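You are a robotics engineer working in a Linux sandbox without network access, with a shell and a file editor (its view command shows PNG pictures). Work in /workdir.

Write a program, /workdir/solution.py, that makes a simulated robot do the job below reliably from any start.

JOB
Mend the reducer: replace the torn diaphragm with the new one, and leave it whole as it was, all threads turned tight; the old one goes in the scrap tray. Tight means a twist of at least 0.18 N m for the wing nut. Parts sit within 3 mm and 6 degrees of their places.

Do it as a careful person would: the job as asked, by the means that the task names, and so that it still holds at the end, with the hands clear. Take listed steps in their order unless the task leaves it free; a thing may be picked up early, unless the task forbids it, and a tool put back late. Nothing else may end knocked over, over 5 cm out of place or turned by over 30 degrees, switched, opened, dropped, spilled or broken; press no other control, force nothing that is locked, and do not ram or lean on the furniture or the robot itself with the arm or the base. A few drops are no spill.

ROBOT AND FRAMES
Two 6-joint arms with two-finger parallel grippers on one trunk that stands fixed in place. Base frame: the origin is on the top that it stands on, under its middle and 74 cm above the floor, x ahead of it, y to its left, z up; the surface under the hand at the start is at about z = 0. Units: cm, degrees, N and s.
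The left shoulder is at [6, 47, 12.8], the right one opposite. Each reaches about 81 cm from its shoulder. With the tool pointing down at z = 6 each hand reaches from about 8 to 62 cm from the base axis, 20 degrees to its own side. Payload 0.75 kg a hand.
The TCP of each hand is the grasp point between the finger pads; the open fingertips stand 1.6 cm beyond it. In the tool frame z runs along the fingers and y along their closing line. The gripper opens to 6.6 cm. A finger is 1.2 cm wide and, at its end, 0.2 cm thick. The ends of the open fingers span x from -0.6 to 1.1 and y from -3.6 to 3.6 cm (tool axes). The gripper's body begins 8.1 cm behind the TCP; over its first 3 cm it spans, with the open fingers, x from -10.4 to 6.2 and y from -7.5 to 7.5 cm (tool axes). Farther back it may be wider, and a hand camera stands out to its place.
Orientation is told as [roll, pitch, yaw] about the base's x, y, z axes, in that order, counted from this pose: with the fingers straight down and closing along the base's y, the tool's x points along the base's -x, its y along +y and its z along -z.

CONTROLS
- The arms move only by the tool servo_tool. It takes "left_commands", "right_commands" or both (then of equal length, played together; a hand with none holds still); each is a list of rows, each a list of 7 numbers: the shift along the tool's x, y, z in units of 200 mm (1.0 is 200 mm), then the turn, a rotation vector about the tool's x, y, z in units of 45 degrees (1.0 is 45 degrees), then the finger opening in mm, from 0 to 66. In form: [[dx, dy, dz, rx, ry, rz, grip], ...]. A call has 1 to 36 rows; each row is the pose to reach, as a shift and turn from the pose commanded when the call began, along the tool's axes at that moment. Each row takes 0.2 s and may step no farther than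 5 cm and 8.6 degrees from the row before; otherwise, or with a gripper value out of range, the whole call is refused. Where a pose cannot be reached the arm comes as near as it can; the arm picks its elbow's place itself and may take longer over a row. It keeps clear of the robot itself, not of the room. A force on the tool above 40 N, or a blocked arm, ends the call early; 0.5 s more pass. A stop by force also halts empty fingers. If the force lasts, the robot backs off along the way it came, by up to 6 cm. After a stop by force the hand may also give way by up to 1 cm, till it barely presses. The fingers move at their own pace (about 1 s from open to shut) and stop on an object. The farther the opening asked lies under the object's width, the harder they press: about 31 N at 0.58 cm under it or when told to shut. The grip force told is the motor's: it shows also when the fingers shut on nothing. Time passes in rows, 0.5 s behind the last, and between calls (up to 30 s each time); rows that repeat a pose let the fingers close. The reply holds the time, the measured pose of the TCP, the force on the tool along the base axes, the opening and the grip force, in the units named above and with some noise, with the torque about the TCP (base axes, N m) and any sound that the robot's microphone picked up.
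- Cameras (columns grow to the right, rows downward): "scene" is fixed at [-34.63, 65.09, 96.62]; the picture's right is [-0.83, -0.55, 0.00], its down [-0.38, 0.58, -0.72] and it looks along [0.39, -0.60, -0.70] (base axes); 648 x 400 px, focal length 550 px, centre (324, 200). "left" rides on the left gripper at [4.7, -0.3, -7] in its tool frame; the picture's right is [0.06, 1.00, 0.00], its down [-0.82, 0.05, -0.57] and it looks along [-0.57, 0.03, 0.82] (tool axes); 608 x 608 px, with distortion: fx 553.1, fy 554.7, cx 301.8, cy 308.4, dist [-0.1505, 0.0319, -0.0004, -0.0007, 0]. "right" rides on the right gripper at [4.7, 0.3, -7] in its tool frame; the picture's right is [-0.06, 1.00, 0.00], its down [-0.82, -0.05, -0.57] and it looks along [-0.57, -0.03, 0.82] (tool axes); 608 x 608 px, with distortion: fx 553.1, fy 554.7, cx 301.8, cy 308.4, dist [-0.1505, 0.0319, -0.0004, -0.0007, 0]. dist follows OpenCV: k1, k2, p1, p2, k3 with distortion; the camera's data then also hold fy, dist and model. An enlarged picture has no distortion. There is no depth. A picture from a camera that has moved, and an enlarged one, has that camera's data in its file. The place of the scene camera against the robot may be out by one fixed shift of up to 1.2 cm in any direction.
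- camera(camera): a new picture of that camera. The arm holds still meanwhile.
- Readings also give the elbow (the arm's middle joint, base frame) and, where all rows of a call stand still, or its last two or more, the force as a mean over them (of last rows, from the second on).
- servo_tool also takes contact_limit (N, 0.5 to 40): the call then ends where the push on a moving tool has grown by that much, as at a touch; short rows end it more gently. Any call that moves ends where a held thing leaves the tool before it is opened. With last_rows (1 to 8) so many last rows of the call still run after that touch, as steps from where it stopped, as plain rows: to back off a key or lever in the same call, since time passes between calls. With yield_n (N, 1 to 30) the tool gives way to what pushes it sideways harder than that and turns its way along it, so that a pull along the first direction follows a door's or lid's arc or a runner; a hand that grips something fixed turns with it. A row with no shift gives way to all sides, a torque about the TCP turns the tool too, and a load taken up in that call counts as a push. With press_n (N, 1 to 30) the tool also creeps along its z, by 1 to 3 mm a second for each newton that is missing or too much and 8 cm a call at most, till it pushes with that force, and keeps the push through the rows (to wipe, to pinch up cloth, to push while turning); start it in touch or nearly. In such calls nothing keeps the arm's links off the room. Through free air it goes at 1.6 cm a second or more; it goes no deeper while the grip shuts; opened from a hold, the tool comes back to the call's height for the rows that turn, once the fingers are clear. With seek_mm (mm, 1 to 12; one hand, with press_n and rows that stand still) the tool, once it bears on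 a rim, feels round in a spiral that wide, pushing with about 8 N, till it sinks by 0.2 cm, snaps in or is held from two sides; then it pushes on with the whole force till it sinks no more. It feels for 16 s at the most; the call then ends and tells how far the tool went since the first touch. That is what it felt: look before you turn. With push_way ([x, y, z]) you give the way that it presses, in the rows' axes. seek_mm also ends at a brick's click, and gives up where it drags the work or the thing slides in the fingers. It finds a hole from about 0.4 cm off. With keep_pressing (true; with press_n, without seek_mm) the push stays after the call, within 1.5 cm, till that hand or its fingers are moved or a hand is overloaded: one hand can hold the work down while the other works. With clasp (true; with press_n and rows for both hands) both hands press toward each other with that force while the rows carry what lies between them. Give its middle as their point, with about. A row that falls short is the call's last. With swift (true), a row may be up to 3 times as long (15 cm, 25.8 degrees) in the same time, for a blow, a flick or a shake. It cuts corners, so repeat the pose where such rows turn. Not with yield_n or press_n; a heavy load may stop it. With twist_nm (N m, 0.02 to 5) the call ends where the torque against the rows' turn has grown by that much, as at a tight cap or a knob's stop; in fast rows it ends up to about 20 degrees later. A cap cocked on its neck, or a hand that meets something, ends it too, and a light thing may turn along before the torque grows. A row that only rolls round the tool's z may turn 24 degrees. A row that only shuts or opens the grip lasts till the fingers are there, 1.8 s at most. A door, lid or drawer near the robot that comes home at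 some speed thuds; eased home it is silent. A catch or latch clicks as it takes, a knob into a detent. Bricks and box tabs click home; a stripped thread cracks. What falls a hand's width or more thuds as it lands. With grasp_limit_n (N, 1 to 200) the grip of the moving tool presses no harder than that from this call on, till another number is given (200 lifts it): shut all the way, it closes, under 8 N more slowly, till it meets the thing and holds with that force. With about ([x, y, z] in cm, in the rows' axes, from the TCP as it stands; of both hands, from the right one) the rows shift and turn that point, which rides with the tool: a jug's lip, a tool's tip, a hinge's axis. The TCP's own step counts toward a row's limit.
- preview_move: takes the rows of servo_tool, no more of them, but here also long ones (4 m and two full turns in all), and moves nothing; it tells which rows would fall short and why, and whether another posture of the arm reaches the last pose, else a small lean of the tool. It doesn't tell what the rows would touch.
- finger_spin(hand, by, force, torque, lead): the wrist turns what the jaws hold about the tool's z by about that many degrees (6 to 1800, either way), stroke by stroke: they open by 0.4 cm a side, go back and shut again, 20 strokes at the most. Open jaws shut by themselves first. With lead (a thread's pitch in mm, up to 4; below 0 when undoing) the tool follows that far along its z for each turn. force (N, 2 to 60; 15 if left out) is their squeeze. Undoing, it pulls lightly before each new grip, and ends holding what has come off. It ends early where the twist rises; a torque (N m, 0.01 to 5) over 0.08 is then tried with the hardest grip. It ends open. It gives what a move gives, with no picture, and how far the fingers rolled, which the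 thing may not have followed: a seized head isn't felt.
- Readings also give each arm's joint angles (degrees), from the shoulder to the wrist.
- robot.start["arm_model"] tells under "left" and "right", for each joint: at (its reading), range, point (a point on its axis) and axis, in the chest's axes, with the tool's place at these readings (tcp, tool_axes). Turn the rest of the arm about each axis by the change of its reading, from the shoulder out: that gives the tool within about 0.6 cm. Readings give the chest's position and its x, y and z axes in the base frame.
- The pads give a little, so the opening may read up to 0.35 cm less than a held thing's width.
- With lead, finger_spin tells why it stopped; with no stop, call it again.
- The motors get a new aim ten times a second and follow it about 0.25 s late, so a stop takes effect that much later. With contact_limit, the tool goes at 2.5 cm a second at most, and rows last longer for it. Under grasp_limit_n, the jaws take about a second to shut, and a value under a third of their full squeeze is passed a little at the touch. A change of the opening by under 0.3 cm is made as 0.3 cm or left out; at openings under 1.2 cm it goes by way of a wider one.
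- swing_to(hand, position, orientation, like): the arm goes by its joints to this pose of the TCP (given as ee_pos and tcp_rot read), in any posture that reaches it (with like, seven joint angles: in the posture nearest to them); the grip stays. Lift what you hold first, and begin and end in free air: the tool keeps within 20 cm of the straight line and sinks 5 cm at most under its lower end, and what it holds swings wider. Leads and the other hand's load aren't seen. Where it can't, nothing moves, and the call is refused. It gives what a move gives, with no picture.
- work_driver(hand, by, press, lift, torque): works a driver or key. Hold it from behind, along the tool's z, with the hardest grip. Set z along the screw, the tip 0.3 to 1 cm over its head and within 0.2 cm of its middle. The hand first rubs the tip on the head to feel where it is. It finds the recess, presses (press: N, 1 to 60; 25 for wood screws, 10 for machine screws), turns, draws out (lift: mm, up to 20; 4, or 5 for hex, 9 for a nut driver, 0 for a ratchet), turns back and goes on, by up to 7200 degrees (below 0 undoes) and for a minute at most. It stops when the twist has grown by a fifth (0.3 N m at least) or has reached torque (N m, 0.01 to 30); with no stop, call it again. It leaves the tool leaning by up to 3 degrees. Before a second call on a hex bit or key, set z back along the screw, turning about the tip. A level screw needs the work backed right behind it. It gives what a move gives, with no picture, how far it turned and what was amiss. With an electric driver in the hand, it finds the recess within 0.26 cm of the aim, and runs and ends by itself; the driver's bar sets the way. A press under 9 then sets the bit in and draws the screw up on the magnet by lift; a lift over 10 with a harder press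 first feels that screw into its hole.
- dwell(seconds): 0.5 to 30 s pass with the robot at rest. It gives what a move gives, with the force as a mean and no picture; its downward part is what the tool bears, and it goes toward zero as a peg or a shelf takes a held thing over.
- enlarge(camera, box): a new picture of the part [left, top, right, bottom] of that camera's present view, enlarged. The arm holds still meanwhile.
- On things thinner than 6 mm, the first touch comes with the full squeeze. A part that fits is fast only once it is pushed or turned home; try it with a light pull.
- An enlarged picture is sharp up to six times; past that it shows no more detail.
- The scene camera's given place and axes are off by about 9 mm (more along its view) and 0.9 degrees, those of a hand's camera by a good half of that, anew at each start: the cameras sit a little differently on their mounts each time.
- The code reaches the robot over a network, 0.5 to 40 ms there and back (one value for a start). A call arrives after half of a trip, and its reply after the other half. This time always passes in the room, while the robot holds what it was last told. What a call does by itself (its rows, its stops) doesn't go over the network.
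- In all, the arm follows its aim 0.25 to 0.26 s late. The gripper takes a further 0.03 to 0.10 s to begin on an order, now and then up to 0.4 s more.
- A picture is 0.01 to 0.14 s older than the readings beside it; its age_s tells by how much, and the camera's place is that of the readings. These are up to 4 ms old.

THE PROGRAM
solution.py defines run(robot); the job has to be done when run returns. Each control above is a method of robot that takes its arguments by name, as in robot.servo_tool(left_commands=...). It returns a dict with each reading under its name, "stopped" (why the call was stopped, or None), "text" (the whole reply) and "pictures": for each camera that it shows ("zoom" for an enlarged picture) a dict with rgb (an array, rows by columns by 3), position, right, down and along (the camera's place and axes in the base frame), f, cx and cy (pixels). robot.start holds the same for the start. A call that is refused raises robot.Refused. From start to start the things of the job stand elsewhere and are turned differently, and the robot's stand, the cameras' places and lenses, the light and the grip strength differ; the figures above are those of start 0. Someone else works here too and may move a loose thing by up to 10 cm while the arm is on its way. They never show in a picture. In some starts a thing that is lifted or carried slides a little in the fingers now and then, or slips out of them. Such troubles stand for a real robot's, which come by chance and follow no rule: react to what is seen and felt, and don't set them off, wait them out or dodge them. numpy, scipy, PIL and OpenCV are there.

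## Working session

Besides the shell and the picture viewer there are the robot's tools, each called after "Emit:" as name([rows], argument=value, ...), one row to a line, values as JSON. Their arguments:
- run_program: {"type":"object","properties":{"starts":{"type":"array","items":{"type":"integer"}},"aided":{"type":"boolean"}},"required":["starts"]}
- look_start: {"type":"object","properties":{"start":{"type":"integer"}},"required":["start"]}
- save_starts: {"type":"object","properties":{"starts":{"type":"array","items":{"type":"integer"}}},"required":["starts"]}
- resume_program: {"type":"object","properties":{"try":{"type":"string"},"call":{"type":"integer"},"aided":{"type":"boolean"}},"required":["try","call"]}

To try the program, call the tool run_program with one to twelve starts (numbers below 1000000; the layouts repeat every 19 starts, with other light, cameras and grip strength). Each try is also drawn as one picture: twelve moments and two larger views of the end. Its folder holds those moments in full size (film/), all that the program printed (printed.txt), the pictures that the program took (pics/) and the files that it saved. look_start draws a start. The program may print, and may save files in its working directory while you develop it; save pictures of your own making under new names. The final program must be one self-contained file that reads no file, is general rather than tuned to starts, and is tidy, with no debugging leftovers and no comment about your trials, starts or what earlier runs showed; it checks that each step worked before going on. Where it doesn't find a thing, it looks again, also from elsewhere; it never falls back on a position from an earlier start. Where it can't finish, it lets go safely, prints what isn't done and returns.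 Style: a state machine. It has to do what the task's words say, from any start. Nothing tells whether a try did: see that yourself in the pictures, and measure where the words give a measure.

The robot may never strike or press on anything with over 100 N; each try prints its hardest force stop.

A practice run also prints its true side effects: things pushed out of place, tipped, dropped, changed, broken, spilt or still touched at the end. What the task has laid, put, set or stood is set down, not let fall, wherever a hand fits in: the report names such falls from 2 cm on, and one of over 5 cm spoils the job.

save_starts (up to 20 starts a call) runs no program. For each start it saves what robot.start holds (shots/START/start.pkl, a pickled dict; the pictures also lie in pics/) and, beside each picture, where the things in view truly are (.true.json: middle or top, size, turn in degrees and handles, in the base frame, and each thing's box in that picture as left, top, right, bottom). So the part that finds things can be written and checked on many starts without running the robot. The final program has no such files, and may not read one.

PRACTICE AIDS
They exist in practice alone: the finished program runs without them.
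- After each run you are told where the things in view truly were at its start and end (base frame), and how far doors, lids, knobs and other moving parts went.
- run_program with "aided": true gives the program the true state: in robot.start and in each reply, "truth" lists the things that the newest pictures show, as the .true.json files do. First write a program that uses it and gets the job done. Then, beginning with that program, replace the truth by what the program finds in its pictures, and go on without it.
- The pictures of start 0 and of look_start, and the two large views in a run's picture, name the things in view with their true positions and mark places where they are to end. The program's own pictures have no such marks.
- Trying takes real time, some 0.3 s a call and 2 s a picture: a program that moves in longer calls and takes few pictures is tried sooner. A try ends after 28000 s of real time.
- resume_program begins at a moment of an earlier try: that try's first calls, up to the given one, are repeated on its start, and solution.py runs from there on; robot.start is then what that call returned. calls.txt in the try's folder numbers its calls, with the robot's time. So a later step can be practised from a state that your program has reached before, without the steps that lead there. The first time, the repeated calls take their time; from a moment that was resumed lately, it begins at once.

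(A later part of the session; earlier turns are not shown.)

```bash
cd /workdir && cat src/chain.py src/arm.py
```

```text
from geom import *

# ---------------------------------------------------------------- the arm's kinematics

DOWN = np.diag([-1.0, 1.0, -1.0])
JOINTS = [0, 1, 3, 4, 5, 6]


def told_pose(reply, side):
    angles = reply[side + "_tcp_rot"]
    return pose(reply[side + "_ee_pos"], Rotation.from_euler("xyz", angles, degrees=True).as_matrix() @ DOWN)


def gap_between(goal, now):
    """Shift and turn, along the base's axes, that lead from one pose to the other."""
    return np.r_[goal[:3, 3] - now[:3, 3], Rotation.from_matrix(goal[:3, :3] @ now[:3, :3].T).as_rotvec(degrees=True)]


class Chain:
    def __init__(self, start, side):
        model = start["arm_model"][side]
        self.at = np.array(model["at"], float)[JOINTS]
        self.range = np.array(model["range"], float)[JOINTS]
        self.points = np.array(model["point"], float)[JOINTS] + start["chest position"]
        axes = np.array(model["axis"], float)[JOINTS]
        self.axes = axes / np.linalg.norm(axes, axis=1)[:, None]
        self.tool = pose(np.add(model["tcp"], start["chest position"]),
                         Rotation.from_matrix(np.array(model["tool_axes"], float).T).as_matrix())

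    def frames(self, q):
        """The tool's pose, and each joint's axis and a point on it."""
        spins = Rotation.from_rotvec(self.axes * (q - self.at)[:, None], degrees=True).as_matrix()
        total, axes, points = np.eye(4), [], []
        for spin, axis, point in zip(spins, self.axes, self.points):
            axes.append(total[:3, :3] @ axis)
            points.append(apply(total, point))
            total = total @ pose(point - spin @ point, spin)
        return total @ self.tool, np.array(axes), np.array(points)

    def forward(self, q):
        return self.frames(q)[0]

    def slopes(self, q):
        tool, axes, points = self.frames(q)
        return tool, np.vstack([np.radians(np.cross(axes, tool[:3, 3] - points)).T, axes.T])

    def inverse(self, goal, q):
        q = np.array(q, float)
        for _ in range(40):
            tool, slopes = self.slopes(q)
            change = np.linalg.solve(slopes.T @ slopes + 1e-5 * np.eye(6), slopes.T @ gap_between(goal, tool))
            q += change * min(1.0, 15.0 / max(norm(change), 1e-9))
            if norm(change) < 1e-4:
                break
        return q

    def read(self, reply, side):
        """Joint angles from a reply; the finer pose reading makes up for their rounding."""
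        q = np.array(reply[side + "_joint angles"], float)[JOINTS]
        tool, slopes = self.slopes(q)
        weight = 1 / np.array([0.01, 0.01, 0.01, 0.04, 0.04, 0.04])
        a = slopes * weight[:, None]
        return q + np.linalg.solve(a.T @ a + np.eye(6) / 0.04 ** 2,
                                   a.T @ (gap_between(told_pose(reply, side), tool) * weight))
from chain import *
from models import *

GIVE = np.array([0.8, 0.67, 0.39, 0.8, 0.85, 4.5])      # degrees that each joint yields to 1 N m
DOUBT = np.array([0.6, 0.8, 0.6, 0.2, 0.2, 0.1])        # N m by which a torque reading may stray
SAG = np.array([0.0, -0.6, -0.2, 0.0, 0.0, 0.0])        # degrees from the joints' rest to their command
SPREAD = np.array([4, 3, 3, 4, 4, 5, 3, 3, 0.15, 0.4, 0.4, 0.7, 0.5, 0.5, 0.5])
TOUCH = 7.5                                             # N of upward push that friction alone doesn't give
TIP = 1.7                                               # the fingertips beyond the TCP


def down(x, y, z, yaw=0.0, lean=0.0):
    """The tool pointing down with its camera looking toward `yaw`, the fingertips leaning that way."""
    return flat(x, y, z, yaw) @ pose(axes=DOWN @ turn((0, -lean, 0)))


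def heading(tool):
    return np.degrees(np.arctan2(-tool[0, 1], tool[1, 1]))


def raised(p, height):
    return pose((0, 0, height)) @ p


def softened(info, shift, angle):
    """Square root of a fit's information, after allowing for errors that the fit cannot see."""
    spread = np.linalg.inv(info + 1e-4 * np.eye(6)) + np.diag(np.repeat([shift, angle], 3) ** 2)
    return np.linalg.cholesky(np.linalg.inv(spread)).T


class Arm:
    """One arm. Its poses are true ones: the readings, put right by what the hand camera has seen."""

    def __init__(self, robot, side):
        self.robot, self.side, self.chain = robot, side, Chain(robot.start, side)
        self.sign = s = 1 if side == "left" else -1
        axes = np.array([[0.06 * s, 0.998, -0.002 * s], [-0.816, 0.048 * s, -0.576], [-0.575, 0.036 * s, 0.818]])
        self.built_mount = pose((4.7, -0.3 * s, -7), Rotation.from_matrix(axes.T).as_matrix())
        self.errors = np.zeros(15)
        self.sightings, self.finger_fit = [], None
        self.grip = 66.0
        self.held = self.hold = None
        self.note(robot.start)

    def note(self, reply):
        self.reply, self.q = reply, self.chain.read(reply, self.side)
        self.gap = reply[self.side + "_finger_gap"]
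        self.force = np.array(reply.get(self.side + "_mean force", reply[self.side + "_contact_force"]), float)
        _, axes, points = self.chain.frames(self.q)
        torque = -np.cross(axes, points[4] - points) @ self.force / 100 - axes @ reply[self.side + "_wrist_torque"]
        low, high = 1.3 * self.friction(self.q)
        self.torque = np.clip(torque, low - 0.15, high + 0.15)      # what goes beyond the friction is a contact

    # -- calibration: six joint offsets, a shift of the base and the camera's seat

    def tool_at(self, q, errors):
        return pose(errors[6:9]) @ self.chain.forward(q + errors[:6])

    def mount_at(self, errors):
        return self.built_mount @ step_pose(errors[9:])

    @property
    def base(self):
        return self.chain.points[0, :2] + self.errors[6:8]

    @property
    def tool(self):
        return self.tool_at(self.q, self.errors)

    @property
    def mount(self):
        return self.mount_at(self.errors)

    @property
    def camera(self):
        return self.tool @ self.mount

    def calibrate(self):
        def misses(errors):
            mount, out = self.mount_at(errors), [errors / SPREAD]
            if self.finger_fit is not None:
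                out.append(softened(self.finger_fit.info, 0.03, 1.0) @ pose_step(inv(mount @ self.finger_fit.at)))
            for q, seen, weight, place in self.sightings:
                out.append(weight @ pose_step(inv(self.tool_at(q, errors) @ mount @ seen) @ place))
            return np.concatenate(out)

        self.errors = least_squares(misses, self.errors, x_scale=SPREAD, loss="soft_l1", f_scale=2.0, max_nfev=12).x

    def look(self):
        return View(self.robot.camera(camera=self.side)["pictures"][self.side])

    def see_fingers(self, view):
        """Learns from the open fingers in a picture how the camera sits on the hand."""
        guesses = [inv(self.built_mount @ pose((0, 0, d))) for d in np.arange(-2.7, 2.8, 0.3)]
        fit = view.search(fingers(self.gap), guesses, 100, [0.5, 0.5, 0.5, 1, 1, 1], tries=6)
        if fit.score > (self.finger_fit.score if self.finger_fit else 0.65):
            self.finger_fit = fit
            self.calibrate()

    # -- reach

    def joints_for(self, goal, near):
        return self.chain.inverse(pose(-self.errors[6:9]) @ goal, near + self.errors[:6]) - self.errors[:6]

    def bearing(self, place):
        """The yaw at which the wrist stands in the middle of its range over a place."""
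        x, y = np.asarray(place)[:2] - self.base
        return np.degrees(np.arctan2(y, x))

    def solve(self, goal):
        """The joint angles for a pose, or None where the arm doesn't reach it."""
        bearing = self.bearing(goal[:, 3])
        q = self.joints_for(goal, [-self.sign * bearing, 0, 100, 0, 80, self.sign * wrap(heading(goal) - bearing)])
        low, high = self.chain.range.T
        inside = (q > low + [3, 3, 15, 3, 3, 3]).all() and (q < high - 3).all()
        return q if inside and norm(gap_between(goal, self.tool_at(q, self.errors))) < 0.05 else None

    # -- motion

    def friction(self, q):
        """A little less than the torques at which each joint starts to slide backward and forward."""
        points = self.chain.frames(q)[2]
        reach = norm((points[4] - points[1])[:2]) / 100
        return np.array([[-0.14, -0.3 - 3.6 * reach, -1.05, -0.015, -0.07, -0.02],
                         [0.14, 0.23 + 1.6 * reach, 0.8, 0.015, 0.07, 0.02]])

    def send(self, rows, **options):
        self.note(self.robot.servo_tool(**{self.side + "_commands": rows}, **options))
        return self.reply["stopped"]

    def play(self, path, hold=1, **options):
        """Runs joint targets as rows, leading each joint through its friction."""
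        start, before, torque, aims = self.q, self.q, self.torque, [self.q + GIVE * self.torque]
        for q in path:
            low, high = self.friction(q)
            way = np.sign(q - before) * (np.abs(q - before) > 0.01)
            torque = np.select([way < 0, way > 0], [low, high], np.clip(torque, low, high))
            aim = q + GIVE * torque
            step = gap_between(self.chain.forward(aim), self.chain.forward(aims[-1]))
            aims += list(np.linspace(aims[-1], aim, 2 + int(max(norm(step[:3]) / 4.6, norm(step[3:]) / 8.2)))[1:])
            before = q
        back = inv(self.chain.forward(aims[0] + SAG))
        steps = [pose_step(back @ self.chain.forward(aim + SAG)) for aim in aims[1:] + aims[-1:] * hold]
        stopped = self.send([[*(s[:3] / 20).tolist(), *(s[3:] / 45).tolist(), self.grip] for s in steps], **options)
        expected = np.where((self.q - start) * way > 0.06, torque, np.clip((aims[-1] - self.q) / GIVE, low, high))
        self.torque = np.where(np.abs(expected - self.torque) < DOUBT, expected, self.torque)
        return stopped

    def move(self, goal, pace=2.5):
        """A straight move at `pace` cm a row; tells why it stopped, if it did."""
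        end = self.solve(goal)
        if end is None:
            return "out of reach"
        while True:
            start = self.tool[:3, 3]
            count = 1 + int(max(norm(goal[:3, 3] - start) / pace, (abs(end - self.q)[[0, 4, 5]]).sum() / 7.5))
            path = []
            for part in np.arange(1, min(count, 22) + 1) / count:
                q = self.q + part * (end - self.q)
                path.append(self.joints_for(pose(start + part * (goal[:3, 3] - start), self.tool_at(q, self.errors)[:3, :3]), q))
            stopped = self.play(path)
            if stopped or count <= 22:
                return stopped

    def trim(self, goal, sink=0.0):
        """Sinks by the big joints, which so keep their way of sliding, and steers sideways by the wrist."""
        way, slopes = gap_between(goal, self.tool), self.chain.slopes(self.q + self.errors[:6])[1]
        change = np.linalg.solve(slopes, [0, 0, -sink, 0, 0, way[5]])
        change[3:5] += 0.8 * np.linalg.lstsq(slopes[:2, 3:5], way[:2], rcond=None)[0]
        return self.play([self.q + change])

    def settle(self, goal, close=0.12, high=0.2, tries=4):
        """Corrects with all joints until the tool is near the goal."""
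        for _ in range(tries):
            way = gap_between(goal, self.tool)
            if norm(way[:2]) < close and abs(way[2]) < high and norm(way[3:]) < 0.8:
                return True
            if abs(way[2]) < high and norm(way[:2]) < 0.2 and norm(way[3:]) < 0.6:
                self.trim(goal)
            else:
                self.play([self.q + 0.85 * (self.joints_for(goal, self.q) - self.q)])
        return False

    def steer(self, goal):
        """Brings the tool over the goal by the wrist alone, which follows more finely than the big joints."""
        for _ in range(3):
            if norm(gap_between(goal, self.tool)[:2]) > 0.04 and self.force[2] < TOUCH:
                self.trim(goal)

    def descend(self, goal, step=0.3):
        """Goes straight down to the goal, or until the tool bears on something; tells how high it stays."""
        stalled = 0
        while stalled < 3 and self.force[2] < TOUCH:
            height = self.tool[2, 3] - goal[2, 3]
            sink = min(step, max(0.7 * height, 0.1))
            if height < 0.07 or self.trim(goal, sink):
                break
            stalled = stalled + 1 if self.tool[2, 3] - goal[2, 3] > height - 0.15 * sink else 0
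        return self.tool[2, 3] - goal[2, 3]

    def relax(self):
        """Takes the strain off the joints, so that they neither press nor creep."""
        middle = self.friction(self.q).mean(0)
        step = pose_step(inv(self.chain.forward(self.q + GIVE * self.torque + SAG))
                         @ self.chain.forward(self.q + GIVE * middle + SAG))
        self.send([[*(step[:3] / 20 * k).tolist(), *(step[3:] / 45 * k).tolist(), self.grip] for k in (0.5, 1, 1, 1)])

    def press(self, force, rows):
        """Creeps along the fingers until it pushes with that force; below 0 it pulls."""
        self.send([[0, 0, 0, 0, 0, 0, self.grip]] * rows, press_n=abs(force), push_way=[0, 0, float(np.sign(force))])

    def set_grip(self, width, **options):
        self.grip = float(np.clip(10 * width, 0, 66))
        return self.send([[0, 0, 0, 0, 0, 0, self.grip]] * 3, **options)

    def roll(self, angle, pace=20.0, sink=0.0, hold=0, **options):
        """Turns the hand about its own axis; a positive angle is counter-clockwise, seen from above."""
        count = max(1, int(np.ceil(abs(angle) / pace)))
        rows = [[0, 0, sink / 20 * k / count, 0, 0, -angle / 45 * k / count, self.grip] for k in range(1, count + 1)]
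        return self.send(rows + rows[-1:] * hold, **options)
```

```bash
cd /workdir && cat src/world.py
```

```text
from arm import *

# ---------------------------------------------------------------- the bench and what stands on it

CLEAR_Z = 31.0      # a hand this high passes over everything on the table

MAST = Shape([], [lathe([(5.0, 0), (5.0, 6), (3.5, 11)], sides=12),
                  np.vstack([lathe([(2.8, 10)], sides=8), lathe([(2.8, 60)], (-14, 0), 8)])])
LEAFLET_BULK = Shape([], [np.vstack([slab(9.65, 21, 0, 0.1), slab(0.1, 21, LEAFLET_TOP - 0.1, LEAFLET_TOP) + (5, 0, 0)])])
REDUCER_BULK = Shape([], [slab(5, 8.5, 0, 0.8), lathe([(5.2, 0), (5.2, 5.6)], sides=16), slab(1.1, 7.5, 4, 5.6),
                          prism([(-7.3, -3.4), (-7.3, 3), (9, -5), (9, 5)], 0, 3.4)])
HAND = np.array([(x, s * y, z) for s in (-1, 1) for x, y, z in [
    (3, 7.5, -8.1), (-3, 7.5, -8.1), (-10.4, 3, -8.1), (-10.4, 3, -15), (6.2, 3, -8.1), (5, 1.5, -6),
    (4, 4, -20), (-4, 4, -20), (2, 5.5, -4.3), (-2.6, 5.5, -4.3), (1.4, 3.8, -1.3), (-1.4, 3.8, -1.3), (0.3, 2.3, 1.7)]])


class Trouble(Exception):
    """A step went wrong in a way that another try may mend."""


class Thing:
    """A loose part, and how the fingers take it: by a width, with their tips at a height, turned by an angle."""

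    def __init__(self, name, shape, radius, height, period=None, seat=None, width=0.0, tips=0.0, turned=0.0):
        self.name, self.shape, self.radius, self.height = name, shape, radius, height
        self.seat = seat            # its pose on the reducer, as it is laid on
        self.period = period        # the turn after which it looks the same; None if it is round
        self.width, self.tips, self.turned = width, tips, turned
        self.at = None              # where it was last seen
        self.lost = True


class Nut(Thing):
    def __init__(self, side):
        super().__init__("wing nut", NUT, 1.7, 1.7, 180, flat(0, side * STUD_Y, THREAD_TOP), 1.3, 0.35, 90)
        self.stud = flat(0, side * STUD_Y)      # on the reducer
        self.stage = "fast"                     # then "off", "started", "down" and "tight"
        self.turns = 0.0                        # how far it has been run up its thread


def upright(p, z=None):
    return flat(p[0, 3], p[1, 3], p[2, 3] if z is None else z, yaw_of(p))


def apart(a, b):
    return norm(a[:2, 3] - b[:2, 3])


def distance_to(shape, at, points):
    """About how far the nearest of the points is from a shape."""
    own = apply(inv(at), points)
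    return min((own @ planes[:, :3].T + planes[:, 3]).max(1).min() for planes in shape.planes)


class Bench:
    """What is known of the table, and the choice of poses that keep clear of it all."""

    def __init__(self):
        self.reducer = self.leaflet = None
        self.nuts = [Nut(1), Nut(-1)]
        self.cover = Thing("cover", COVER, 7.6, 4.2, 180, flat(0, 0, FLANGE_Z), 3.15, 2.7)
        self.torn = Thing("torn diaphragm", TORN, 4.2, 2.1, None, flat(0, 0, SEAT_Z), 1.1, 0.95)
        self.fresh = Thing("new diaphragm", FRESH, 4.2, 2.1, None, flat(0, 0, SEAT_Z), 1.1, 0.95)
        self.tray = Thing("scrap tray", TRAY, 9.9, 2.8, 180)
        self.things = [*self.nuts, self.cover, self.torn, self.fresh, self.tray]
        self.taken = []     # (place, radius) on the table where something was in the way

    def place_reducer(self, at):
        self.reducer = at
        for thing in (self.cover, self.torn, *self.nuts):
            thing.at, thing.lost = at @ (raised(thing.stud, LUG_TOP) if thing in self.nuts else thing.seat), False

    def resting_places(self, thing):
        """Where a lost thing may have come to rest: on its seat, if it was over that, or on the table."""
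        if thing.at is None:
            return []
        seats = [] if thing.seat is None else [self.reducer @ thing.seat]
        return [seat for seat in seats if apart(seat, thing.at) < 3] + [upright(thing.at, 0.0)]

    @property
    def opened(self):
        return self.cover.lost or apart(self.cover.at, self.reducer) > 1 or self.cover.at[2, 3] > FLANGE_Z + 1

    def on_reducer(self, at):
        return apart(at, self.reducer) < 8 and at[2, 3] > 3

    def in_tray(self, thing):
        x, y, z = (inv(self.tray.at) @ thing.at)[:3, 3]
        return abs(x) + thing.radius < 6.6 and abs(y) + thing.radius < 7.6 and z < TRAY_FLOOR + 0.8

    def risk(self, arm, tool):
        """A cost that grows as the hand, or what it holds, nears the leaflet, the mast or the reducer."""
        if self.leaflet is None:
            return max(0.0, CLEAR_Z - 2 - tool[2, 3]) ** 2
        hand = both = apply(tool, HAND)
        if arm.held is not None:
            both = np.vstack([hand, apply(tool @ arm.hold, lathe([(arm.held.radius, 0)], sides=10))])
        return (max(0.0, 5.0 - distance_to(LEAFLET_BULK, self.leaflet, both)) ** 2
                + max(0.0, 4.0 - distance_to(MAST, pose(arm.errors[6:9]), both)) ** 2
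                + 30 * max(0.0, 0.3 - distance_to(REDUCER_BULK, self.reducer, hand)) ** 2)

    def cost(self, arm, tools):
        """How hard it is for the arm to take all these poses; infinite if it can't."""
        total = 0.0
        for tool in tools:
            q = arm.solve(tool)
            if q is None:
                return np.inf
            total += (self.risk(arm, tool) + (max(0.0, 55 - q[2]) / 15) ** 2 + (max(0.0, q[2] - 150) / 8) ** 2
                      + (q[5] / 170) ** 4)
        return total

    def choose(self, arm, options):
        """The poses of the best among (own cost, poses)."""
        best, chosen = np.inf, None
        for own, tools in sorted(options, key=lambda option: option[0]):
            total = own + self.cost(arm, tools) if own < best else np.inf
            if total < best:
                best, chosen = total, tools
        if chosen is None:
            raise Trouble(f"a place is out of the {arm.side} hand's reach")
        return chosen

    def viewpoint(self, arm, target, distance, yaw):
        """A pose from which the hand camera has the target in the free part of its picture."""
        ahead = apply(arm.built_mount, np.array([0, -0.16, 0.987]) * distance)
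        options = []
        for change in range(-180, 180, 15):
            for lean in (0, 15, 30):
                tool = down(0, 0, 0, yaw + change, lean)
                options.append(((change / 40) ** 2 + lean / 5, [pose(target - tool[:3, :3] @ ahead) @ tool]))
        return self.choose(arm, options)[0]

    def top_between(self, a, b, radius, skip=None):
        """The height of the tallest thing within `radius` of the line between two places."""
        a, way = a[:2, 3], b[:2, 3] - a[:2, 3]
        tops = [] if self.reducer is None else [(self.reducer, 8.6, STUD_TOP)]
        for thing in self.things:
            if thing is not skip and thing.at is not None:
                sizes = [(1.6, thing.height), (thing.radius, 2.3)] if thing is self.cover else [(thing.radius, thing.height)]
                tops += [(thing.at, size, thing.at[2, 3] + height) for size, height in sizes]
        near = [top for at, size, top in tops
                if norm(a + way * np.clip((at[:2, 3] - a) @ way / max(way @ way, 1e-6), 0, 1) - at[:2, 3]) < size + radius]
        return max(near, default=0.0)

    def route(self, arm, goal):
        """Poses that lead to the goal: up, across and down, over the low things and round the tall ones."""
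        start, thing, end = arm.tool, arm.held, arm.solve(goal)
        if end is None:
            raise Trouble(f"a place is out of the {arm.side} hand's reach")
        if apart(start, goal) < 1.0 and abs(wrap(heading(goal) - heading(start))) < 10:
            return [goal]
        below, radius = (arm.hold[2, 3] + 1.2, max(thing.radius + 1.5, 4.0)) if thing else (TIP + 1.5, 5.0)
        turns = [arm.tool_at(q, arm.errors)[:3, :3] for q in np.linspace(arm.q, end, 9)]
        way = goal[:3, 3] - start[:3, 3]
        aside = np.array([-way[1], way[0], 0]) / max(norm(way[:2]), 1e-6)
        best, chosen = np.inf, [goal]
        for lift, bend in itertools.product((0, 7, 14, 21), (0, 6, -6, 12, -12)):
            if abs(bend) / 4 + lift / 3 >= best:
                continue
            middle = pose(start[:3, 3] + way / 2 + bend * aside, turns[4])
            height = below + lift + max(self.top_between(p, middle, radius, thing) for p in (start, goal))
            a, b = (raised(p, height - p[2, 3]) if p[2, 3] < height - 0.4 else p for p in (start, goal))
            middle[2, 3] = (a[2, 3] + b[2, 3]) / 2
            places = np.vstack([np.linspace(a[:3, 3], middle[:3, 3], 5)[1:], np.linspace(middle[:3, 3], b[:3, 3], 5)[1:-1]])
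            total = abs(bend) / 4 + lift / 3 + max(self.risk(arm, pose(*pair)) for pair in zip(places, turns[1:]))
            corners = [a] * (a is not start) + [middle] * (bend != 0) + [b] * (b is not goal) + [goal]
            if total < best and all(arm.solve(p) is not None for p in (middle, *corners)):
                best, chosen = total, corners
        if best == np.inf:
            raise Trouble(f"the {arm.side} hand finds no clear way")
        return chosen

    def free_spot(self, arm, thing):
        """The tool's pose over a bare place on the table, near the reducer, for setting down the thing."""
        others = [(t.at[:2, 3], t.radius + 10 * t.lost) for t in self.things if t is not thing and t.at is not None]
        others += [(arm.base, 14.0), (arm.base - (12, 0), 10.0), (arm.errors[6:8], 5.5), *self.taken]
        ranked = []
        for x, y in itertools.product(np.arange(-4.0, 44.0, 2.0), np.arange(-60.0, 14.0, 2.0)):
            place = np.array([[arm.base[0] + x, arm.base[1] + arm.sign * y, 0.5]])
            room = min(*(norm(place[0, :2] - middle) - size for middle, size in others),
                       distance_to(REDUCER_BULK, self.reducer, place),
                       distance_to(LEAFLET_BULK, self.leaflet, place) - 2) - thing.radius
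            if room > 1.0:
                reach = np.hypot(x, y)
                ranked.append((max(0.0, 5.5 - room) ** 2 + norm(place[0, :2] - self.reducer[:2, 3]) / 6
                               + max(0.0, reach - 42) / 4 + max(0.0, 22 - reach) / 2, *place[0, :2]))
        options = [(own, [down(x, y, thing.tips + TIP, arm.bearing((x, y)) + change)])
                   for own, x, y in sorted(ranked)[:25] for change in (-90, -45, 0, 45, 90)]
        return self.choose(arm, options)[0]
```

```bash
cd /workdir && cat src/hand.py
```

```text
from world import *

# ---------------------------------------------------------------- what a hand can do

SWEEP = 240         # degrees of the wrist's range that are used over a nut
FIRM_TWIST = 0.4    # N m read at the wrist: the 0.18 that counts as tight, and room for the joint's friction
FORK, LAG = 1.5, 30  # an opening that clears a nut's hub, and the degrees by which its wings trail such a fork
RUN_TIPS = 6.55     # the fingertips' height while they run a nut: opened there, they clear the dome


def yaw_above(tool, low):
    """The tool's yaw, counted within the sweep that begins at `low`."""
    return low + SWEEP / 2 + wrap(heading(tool) - low - SWEEP / 2)


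def grasp_pose(thing, at, yaw, lean=0.0):
    """The tool's pose with its fingertips at the thing's place for them."""
    tool = down(0, 0, 0, yaw, lean)
    return pose(apply(upright(at), (0, 0, thing.tips)) - apply(tool, (0, 0, TIP))) @ tool


class Hand(Arm):
    """An arm at the bench: it gets about, finds things, takes them and sets them down, and works the nuts."""

    def __init__(self, robot, side, bench):
        super().__init__(robot, side)
        self.bench = bench
        self.low = 0.0      # the yaw at which the sweep over the nut in work begins

    # -- getting about

    def go(self, goal, pace=2.5):
        for slack in (1.5, 2.5):
            stopped = self.move(goal, pace)
            self.check_hold()
            if stopped and "left the tool" not in stopped:
                raise Trouble(f"the {self.side} hand: {stopped}")
            if not stopped and norm(gap_between(goal, self.tool)[:3]) < slack:
                return
        raise Trouble(f"the {self.side} hand doesn't get to its place")

    def travel(self, goal):
        for corner in self.bench.route(self, goal):
            self.go(corner, 2.5 if apart(corner, self.tool) > 1 else 1.5)

    def withdraw(self):
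        """Up and back toward the shoulder, away from whatever stands ahead."""
        way = self.base - self.tool[:2, 3]
        way *= np.clip(norm(way) - 20, 0, 12) / norm(way)
        self.go(pose((*way, CLEAR_Z - self.tool[2, 3])) @ self.tool)

    def park(self, look=105):
        """Out of the way, high up, with the camera turned by `look` toward the middle of the table."""
        goal = down(self.base[0] + 20, self.base[1], CLEAR_Z, -self.sign * look)
        if norm(gap_between(goal, self.tool)) > 6:
            self.grip = 66.0 if self.held is None else self.grip
            self.travel(goal)

    def face(self, target, distance, yaw):
        """Takes a picture of a point from about that distance and yaw."""
        self.grip = 66.0 if self.held is None else self.grip
        self.travel(self.bench.viewpoint(self, target, distance, yaw))
        return self.look()

    # -- seeing

    def blockers(self, skip=(), fixed=()):
        """What may hide things from the hand camera, in that camera's frame."""
        back = inv(self.camera)
        out = [(fingers(self.gap + 0.1 * (self.held is not None)), inv(self.mount))]
        for thing in self.bench.things:
            if thing is self.held and thing not in skip:
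                out.append((thing.shape, inv(self.mount) @ self.hold))
            elif thing not in skip and not thing.lost and thing is not self.bench.tray:
                out.append((thing.shape, back @ thing.at))
        return out + [(shape, back @ at) for shape, at in fixed if at is not None]

    def sight(self, view, wide=False):
        """The reducer's pose as this picture has it, if it shows; what is seen also goes into the calibration."""
        bench, flange = self.bench, flat(0, 0, FLANGE_Z)
        parts = [bench.torn] if bench.opened else [bench.torn, bench.cover]
        blockers = self.blockers([thing for thing in parts if thing is not self.held], [(LEAFLET, bench.leaflet)])
        guess, shape = inv(self.camera) @ bench.reducer, CLOSED if bench.nuts[0].stage == "fast" else OPEN
        if wide:
            guesses = [pose(axes=turn((pitch, 0, 0))) @ guess @ flat(0, 0, 0, yaw)
                       for pitch in range(-6, 7, 3) for yaw in range(-12, 13, 4)]
            guesses += [g @ flat(0, 0, 0, 180) for g in guesses if not self.sightings]
            fit = view.search(shape, guesses, 150, [2, 2, 2, 5, 5, 8], blockers[:1], 2, 8)
        elif shape is CLOSED or bench.opened:
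            fit = view.search(shape, [guess], 24, [0.3, 0.3, 0.3, 0.7, 0.7, 0.7], blockers, 2, 2)
        else:       # a loosened cover gives the height and the tilt, but it has play on the studs
            cover = view.search(COVER, [guess @ flange], 24, [0.3, 0.3, 0.1, 0.25, 0.25, 1], blockers, 2, 2)
            lid = cover.at if cover.score > 0.38 else guess @ flange
            blockers.append((COVER, lid))
            fit = view.search(OPEN, [lid @ inv(flange)], 10, [0.15, 0.15, 0.03, 0.1, 0.1, 0.7], blockers, 2, 2)
        log('sight', self.side, fit, pose_step(inv(bench.reducer) @ self.camera @ fit.at)); dump(view, [(shape, fit.at)] + blockers, 'sight')
        if fit.score < (0.45 if wide else 0.4) or fit.count < (120 if wide else 50):
            return bench.reducer
        if abs(yaw_of(inv(guess) @ fit.at)) > 90:
            bench.place_reducer(bench.reducer @ flat(0, 0, 0, 180))
        elif not wide and apart(self.camera @ fit.at, bench.reducer) > 0.5 and len(self.sightings) >= 7:
            return bench.reducer
        self.sightings.append((self.q, fit.at, softened(fit.info, 0.05, 0.15), bench.reducer))
        self.calibrate()
        return self.camera @ fit.at

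    def learn_errors(self):
        """Looks at the reducer from high up and then from several sides, to learn how the readings are off."""
        middle = apply(self.bench.reducer, (0, 0, 5))
        self.sightings, self.errors = [], np.zeros(15)
        self.park()
        self.see_fingers(self.look())
        for change, distance in ((0, 42), (0, 28), (45, 19), (-45, 19), (90, 21), (-90, 21), (0, 17), (20, 30), (-20, 23)):
            view = self.face(middle, distance, self.bearing(middle) + change)
            self.see_fingers(view)
            self.sight(view, wide=len(self.sightings) < 3)
            if len(self.sightings) >= 7 or (distance < 25 and not self.sightings):
                break
        log('errors', self.errors, self.finger_fit)
        if len(self.sightings) < 5 or self.finger_fit is None:
            raise Trouble(f"the {self.side} camera doesn't make out the reducer")

    def spot(self, thing, view, around, radius):
        """Looks for a thing within `radius` of a pose, and notes where it is; tells whether it is seen."""
        bench, back = self.bench, inv(self.camera)
        steps = np.arange(-(radius // 4), radius // 4 + 1) * 4.0
        yaws = (0,) if thing.period is None or radius < 1 else range(0, thing.period, 12)
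        guesses = [back @ pose((x, y, 0)) @ around @ flat(0, 0, 0, yaw) for x in steps for y in steps for yaw in yaws]
        guesses = [g for g in guesses if g[2, 3] > 3 and view.inside(view.project(g[None, :3, 3]), -60)[0]]
        if not guesses:
            return False
        window = min(radius, 2.6) * view.focal[0] / min(g[2, 3] for g in guesses)
        blockers = self.blockers([thing], [(LEAFLET, bench.leaflet), (OPEN, None if bench.on_reducer(around) else bench.reducer)])
        fit = view.search(thing.shape, guesses, window, [1, 1, 0.04, 0.3, 0.3, 10], blockers, 2)
        at = self.camera @ fit.at
        log('spot', thing.name, fit, pose_step(at)); dump(view, [(thing.shape, fit.at)] + blockers, 'spot')
        if fit.merit < (0.3 if radius < 1 else 0.38) or fit.count < 40:
            return False
        if thing.period:
            at = at @ flat(0, 0, 0, thing.period * round(wrap(yaw_of(around) - yaw_of(at)) / thing.period))
        thing.at, thing.lost = at, False
        return True

    def find(self, thing):
        """Finds a thing where it was last seen or, by wider looks from other sides, near there."""
        last, near = upright(thing.at), 15 + 1.3 * thing.radius
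        if self.spot(thing, self.face(last[:3, 3], near, heading(self.tool)), last, 6):
            return
        for change in (0, 120, 120):
            if self.spot(thing, self.face(last[:3, 3], 34, heading(self.tool) + change), last, 12):
                seen = upright(thing.at)
                if self.spot(thing, self.face(seen[:3, 3], near, heading(self.tool)), seen, 3):
                    return
        thing.at, thing.lost = last, True
        raise Trouble(f"the {thing.name} isn't found")

    def measure_hold(self, view):
        """Notes where the held thing sits in the fingers; tells whether it is made out."""
        thing = self.held
        yaws = (0,) if thing.period is None else (0, -20, -10, 10, 20) if thing.radius < 2 else (0, -5, 5)
        blockers, tilt = self.blockers(self.bench.things), 2.5 if thing.radius < 2 else 5.0
        for swings in ((0,), (-24, -12, 12, 24)):
            swung = [inv(self.mount) @ pose((0, 0, 1), turn((0, swing, 0))) @ pose((0, 0, -1)) @ self.hold for swing in swings]
            fit = view.search(thing.shape, [guess @ flat(0, 0, z, yaw) for guess in swung for yaw in yaws for z in (0, -0.4)],
                              40, [0.4, 0.4, 0.4, tilt, tilt, 10], blockers, 2, 6)
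            log('hold', thing.name, fit, pose_step(pose(axes=DOWN) @ self.mount @ fit.at), self.gap); dump(view, [(thing.shape, fit.at)] + blockers, 'hold')
            if fit.score > 0.42:
                self.hold = self.mount @ fit.at
                return True
        return False

    # -- taking and setting down

    def check_hold(self):
        thing = self.held
        if thing is not None and self.gap < 0.1:
            thing.at, thing.lost, self.held = upright(self.tool @ self.hold, 0.0), True, None
            raise Trouble(f"the {thing.name} slipped out of the fingers")

    def plan_grasp(self, thing, goal=None):
        """A yaw and lean that serve to take the thing and, if a goal is given, to set it down there."""
        if thing.period is None:
            ways = [(self.bearing(thing.at[:, 3]) + change, lean) for change in range(-165, 166, 15) for lean in (0, 12, 24)]
        else:
            ways = [(yaw_of(thing.at) + thing.turned + change, 0) for change in (0, 180)]
        options = []
        for yaw, lean in ways:
            tools = [grasp_pose(thing, thing.at, yaw, lean)]
            if goal is not None:
                there = yaw + yaw_of(goal) - yaw_of(thing.at) if thing.period else self.bearing(goal[:, 3])
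                tools.append(grasp_pose(thing, goal, there, lean))
            options.append((lean / 4 + abs(wrap(yaw - heading(self.tool))) / 200, tools + [raised(t, 3.5) for t in tools]))
        tool = self.bench.choose(self, options)[0]
        return heading(tool), np.degrees(np.arcsin(-tool[2, 0]))

    def lower(self, goal, start=1.6, step=0.4):
        """Comes down onto a pose from just above it; tells how far short it stays."""
        self.go(raised(goal, start), 1.0)
        self.settle(raised(goal, start), 0.2, 0.5)
        short = self.descend(goal, step)
        self.check_hold()
        return short

    def take(self, thing, goal=None):
        self.find(thing)
        yaw, lean = self.plan_grasp(thing, goal)
        self.grip = 10 * (thing.width + 2.2)
        self.travel(raised(grasp_pose(thing, thing.at, yaw, lean), 3.5))
        before = upright(thing.at)
        if not self.spot(thing, self.look(), before, 0.9):
            raise Trouble(f"the {thing.name} is no longer where it was")
        tool = grasp_pose(thing, thing.at, yaw + wrap(yaw_of(thing.at) - yaw_of(before)) * bool(thing.period), lean)
        if self.lower(tool, 1.9) > 0.35:
            raise Trouble(f"the fingers don't get down to the {thing.name}")
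        self.relax()
        self.set_grip(0)
        if abs(self.gap - thing.width) > 0.35:
            raise Trouble(f"the fingers didn't shut on the {thing.name}")
        self.held, self.hold = thing, inv(self.tool) @ thing.at
        self.go(raised(tool, STUD_TOP + 1.1 - thing.at[2, 3] if self.bench.on_reducer(thing.at) else 1.5), 0.4)
        self.measure_hold(self.look())
        thing.at = self.tool @ self.hold

    def release(self, width=None):
        """Opens the fingers and draws them straight up."""
        thing, tool = self.held, self.tool
        self.relax()
        if thing is not None:
            thing.at, self.held = tool @ self.hold, None
        self.set_grip(width or thing.width + 1.6)
        self.go(raised(tool, 3.5), 0.8)

    def tool_for(self, at, yaw=None):
        """The tool's pose that brings the held thing to a pose; with a yaw for the tool, the thing's own is free."""
        tool = at @ inv(self.hold)
        return tool if yaw is None else at @ flat(0, 0, 0, yaw - heading(tool)) @ inv(self.hold)

    def set_down(self, at, yaw):
        thing = self.held
        self.travel(raised(self.tool_for(at, yaw), 1.8))
        known = self.measure_hold(self.look())
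        short = self.lower(self.tool_for(raised(at, -0.35), yaw)) - 0.35
        log('set down', thing.name, short, self.force)
        if short > (0.5 if known else 1.2):
            self.bench.taken.append((at[:2, 3], thing.radius))
            raise Trouble(f"the {thing.name} meets something on its way down")
        self.release()
        thing.at = upright(thing.at, at[2, 3])

    def put_aside(self):
        tool = self.bench.free_spot(self, self.held)
        self.set_down(flat(*tool[:2, 3]), heading(tool))

    def fit_on(self, entry, yaw=None):
        """Brings the held thing down onto its seat, whose guide begins at the height `entry`."""
        thing, seat = self.held, self.held.seat
        depth = entry - seat[2, 3]
        for x, y in ((0, 0), (0, 0), (0.1, 0), (-0.1, 0), (0, 0.1), (0, -0.1)):
            self.travel(raised(self.tool_for(self.bench.reducer @ seat, yaw), depth + 1.5))
            view = self.look()
            if not self.measure_hold(view):
                raise Trouble(f"the {thing.name} isn't made out in the fingers")
            at = upright(self.sight(view) @ seat) @ flat(x, y)
            tool = self.tool_for(at, yaw)
            self.lower(raised(tool, depth + 0.25), 1.1, 0.3)
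            self.steer(tool)
            log('above', pose_step(inv(at) @ self.tool @ self.hold), self.force)
            short = self.descend(raised(tool, depth - 0.35))
            log('entry', short, pose_step(inv(at) @ self.tool @ self.hold), self.force)
            if short < 0.15:
                self.press(4.0, 8 + int(8 * depth))
                self.check_hold()
                view = self.look()
                if self.measure_hold(view) and (self.tool @ self.hold)[2, 3] - at[2, 3] < min(0.5 * depth, 0.35):
                    log('seen', pose_step(inv(at) @ self.tool @ self.hold))
                    return
            self.go(raised(self.tool, max(tool[2, 3] + depth + 1.0 - self.tool[2, 3], 0.5)), 0.4)
        raise Trouble(f"the {thing.name} doesn't go into its place")

    def sits(self, thing):
        """Looks at the reducer and tells whether a thing is on its seat."""
        thing.at = self.bench.reducer @ thing.seat
        view = self.face(thing.at[:3, 3], 15 + 1.3 * thing.radius, heading(self.tool))
        place = self.sight(view) @ thing.seat
        seen = self.spot(thing, view, place, 3)
        log('sits', seen, pose_step(inv(place) @ thing.at))
        return seen and apart(thing.at, place) < 0.32

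    # -- the nuts

    def sweep_start(self, nut):
        """The yaw at which the hand's sweep over a stud begins."""
        x, y = (self.bench.reducer @ nut.stud)[:2, 3]
        bearing = self.bearing((x, y))
        risks = {turned: self.bench.risk(self, down(x, y, RUN_TIPS + TIP, bearing + turned)) for turned in range(-165, 166, 15)}
        return bearing + min(range(-165, -74, 15),
                             key=lambda low: sum(risks[low + k] for k in range(0, SWEEP + 1, 15)) + abs(low + 120) / 100)

    def read_nut(self, nut):
        """Looks at a nut on its stud, and notes how it stands there."""
        bench, view = self.bench, self.look()
        stud = self.sight(view) @ nut.stud
        back, blockers = inv(self.camera) @ stud, self.blockers([nut], [(OPEN, bench.reducer)])
        guesses = [back @ flat(0, 0, z, yaw) for z in (LUG_TOP, 5.9, THREAD_TOP) for yaw in range(0, 180, 12)]
        fit = view.search(NUT, guesses, 16, [0.06, 0.06, 0.3, 1, 1, 10], blockers, 2)
        seen = inv(back) @ fit.at
        log('nut', fit, pose_step(seen)); dump(view, [(NUT, fit.at)] + blockers, 'nut')
        if fit.merit < 0.38 or norm(seen[:2, 3]) > 0.35:
            raise Trouble("a wing nut isn't seen on its stud")
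        nut.at = upright(stud @ seen)

    def straddle(self, nut, way, tips):
        """Sets the open fingers down on both sides of a nut's hub, with room to turn it that way."""
        self.low = self.sweep_start(nut)
        first = self.low + 5 if way > 0 else self.low + SWEEP - 185
        self.grip = 22.0
        for _ in range(3):
            before = yaw_of(nut.at)
            yaw = first + (before + 90 - first) % 180
            self.travel(down(*(self.bench.reducer @ nut.stud)[:2, 3], 8.6 + TIP, yaw))
            self.read_nut(nut)
            change = wrap(yaw_of(nut.at) - before, 180)
            if abs(change) < 12:
                break
        if self.lower(down(*nut.at[:2, 3], tips + TIP, yaw + change), 1.9) > 0.3:
            raise Trouble("the fingers don't get down beside a wing nut")
        self.relax()

    def stroke(self, nut, end, pace, twist, width=FORK, **options):
        """Takes the wings between the fingers and turns them toward a yaw of the sweep; True if the twist ends it."""
        self.set_grip(width)
        if self.gap > 2.0:
            raise Trouble("the fingers shut on a wing nut's tips")
        before = yaw_above(self.tool, self.low)
        for _ in range(3):
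            stopped = self.roll(self.low + end - yaw_above(self.tool, self.low), pace, twist_nm=twist, **options)
            log('stroke', round(yaw_above(self.tool, self.low)), self.tool[:3, 3], self.reply[self.side + '_wrist_torque'][2], self.gap, stopped and stopped[:50])
            if not stopped or "left the tool" not in stopped:
                break
        rolled = yaw_above(self.tool, self.low) - before
        turned = np.sign(rolled) * max(0.0, abs(rolled) - LAG * self.gap / FORK)
        nut.at, nut.turns = flat(*nut.at[:3, 3], before + turned - 90), nut.turns + turned / 360
        return bool(stopped) and "left the tool" not in stopped

    def go_back(self, nut, way):
        """Lets go of the wings and stands ready beside them, as far back in the sweep as there is room."""
        first = self.low - 15 if way > 0 else self.low + SWEEP - 165
        yaw, (x, y) = first + (yaw_of(nut.at) + 90 - first) % 180, nut.at[:2, 3]
        self.set_grip(2.2 if self.tool[2, 3] < RUN_TIPS + TIP - 0.25 else 4.0)
        self.keep_place(down(x, y, RUN_TIPS + TIP, heading(self.tool)), 0.3)
        if self.gap < 3.5:
            self.set_grip(4.0)
        if self.roll(yaw - yaw_above(self.tool, self.low)):
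            raise Trouble("the fingers meet something beside a wing nut")
        self.keep_place(down(x, y, RUN_TIPS + TIP, heading(self.tool)), 0.17)

    def keep_place(self, tool, close):
        way = gap_between(tool, self.tool)
        if norm(way[:2]) > close or abs(way[2]) > close:
            self.settle(tool, 0.12, 0.15, 6)
            self.relax()
            if norm(gap_between(tool, self.tool)[:3]) > 0.5:
                raise Trouble("the hand doesn't keep its place over a wing nut")

    def comes_off(self, nut):
        """Tries a nut with a light pull on its hub, and lifts it off if it follows."""
        self.set_grip(0)
        tool = self.tool
        self.press(-3.0, 12)
        log('pull', self.tool[2, 3] - tool[2, 3], self.force, self.gap)
        if self.tool[2, 3] < tool[2, 3] + 0.2 or abs(self.gap - nut.width) > 0.25:
            self.relax()
            return False
        self.held, self.hold = nut, inv(tool) @ flat(*nut.at[:2, 3], THREAD_TOP, heading(tool) - 90)
        self.go(raised(tool, 2.0), 0.4)
        self.measure_hold(self.look())
        return True

    def undo(self, nut):
        """Runs a nut up its stud and lifts it off; one that binds on the way is run in a little and out again."""
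        self.straddle(nut, 1, RUN_TIPS if nut.turns > 0.5 else LUG_TOP + nut.tips)
        if nut.turns <= 0.5:
            self.stroke(nut, yaw_above(self.tool, self.low) - self.low + 55, 7.0, 0.6, 0.0)
        for _ in range(24):
            self.go_back(nut, 1)
            if nut.turns > THREAD_TURNS:
                if self.comes_off(nut):
                    return
                self.go_back(nut, 1)
            if self.stroke(nut, SWEEP, 12.0, 0.3):
                self.stroke(nut, 0, 12.0, 0.3)
                self.stroke(nut, SWEEP, 12.0, 0.3)
        raise Trouble("a wing nut doesn't come off")

    def run_down(self, nut):
        """Starts a nut's thread with its hub held square, and turns it down until the twist grows."""
        self.straddle(nut, -1, RUN_TIPS)
        for strokes in range(20):
            high = strokes < 2 and nut.at[2, 3] > THREAD_TOP - 0.3
            if self.stroke(nut, 0, 12.0 if nut.turns > 1.2 else 7.0, 0.15, 0.9 if high else FORK):
                return self.release(2.6)
            self.go_back(nut, -1)
        raise Trouble("a wing nut doesn't run down its thread")

    def tighten(self, nut):
        """Turns a seated nut in small steps; tells whether the twist came well above what counts as tight."""
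        self.straddle(nut, -1, LUG_TOP + nut.tips)
        self.set_grip(0)
        twists = []
        while len(twists) < 50 and yaw_above(self.tool, self.low) > self.low - 10 and not self.roll(-3.0, hold=1):
            twists.append(self.reply[self.side + "_wrist_torque"][2])
            log('tighten', round(heading(self.tool), 1), twists[-1], self.gap, self.force, self.tool[:3, 3], self.reply.get('sound'), self.reply['stopped'])
            if len(twists) > 2 and min(twists[-2:]) > FIRM_TWIST:
                break
        nut.at = flat(*nut.at[:3, 3], heading(self.tool) - 70)
        self.release(2.2)
        return len(twists) > 2 and min(twists[-2:]) > FIRM_TWIST
```

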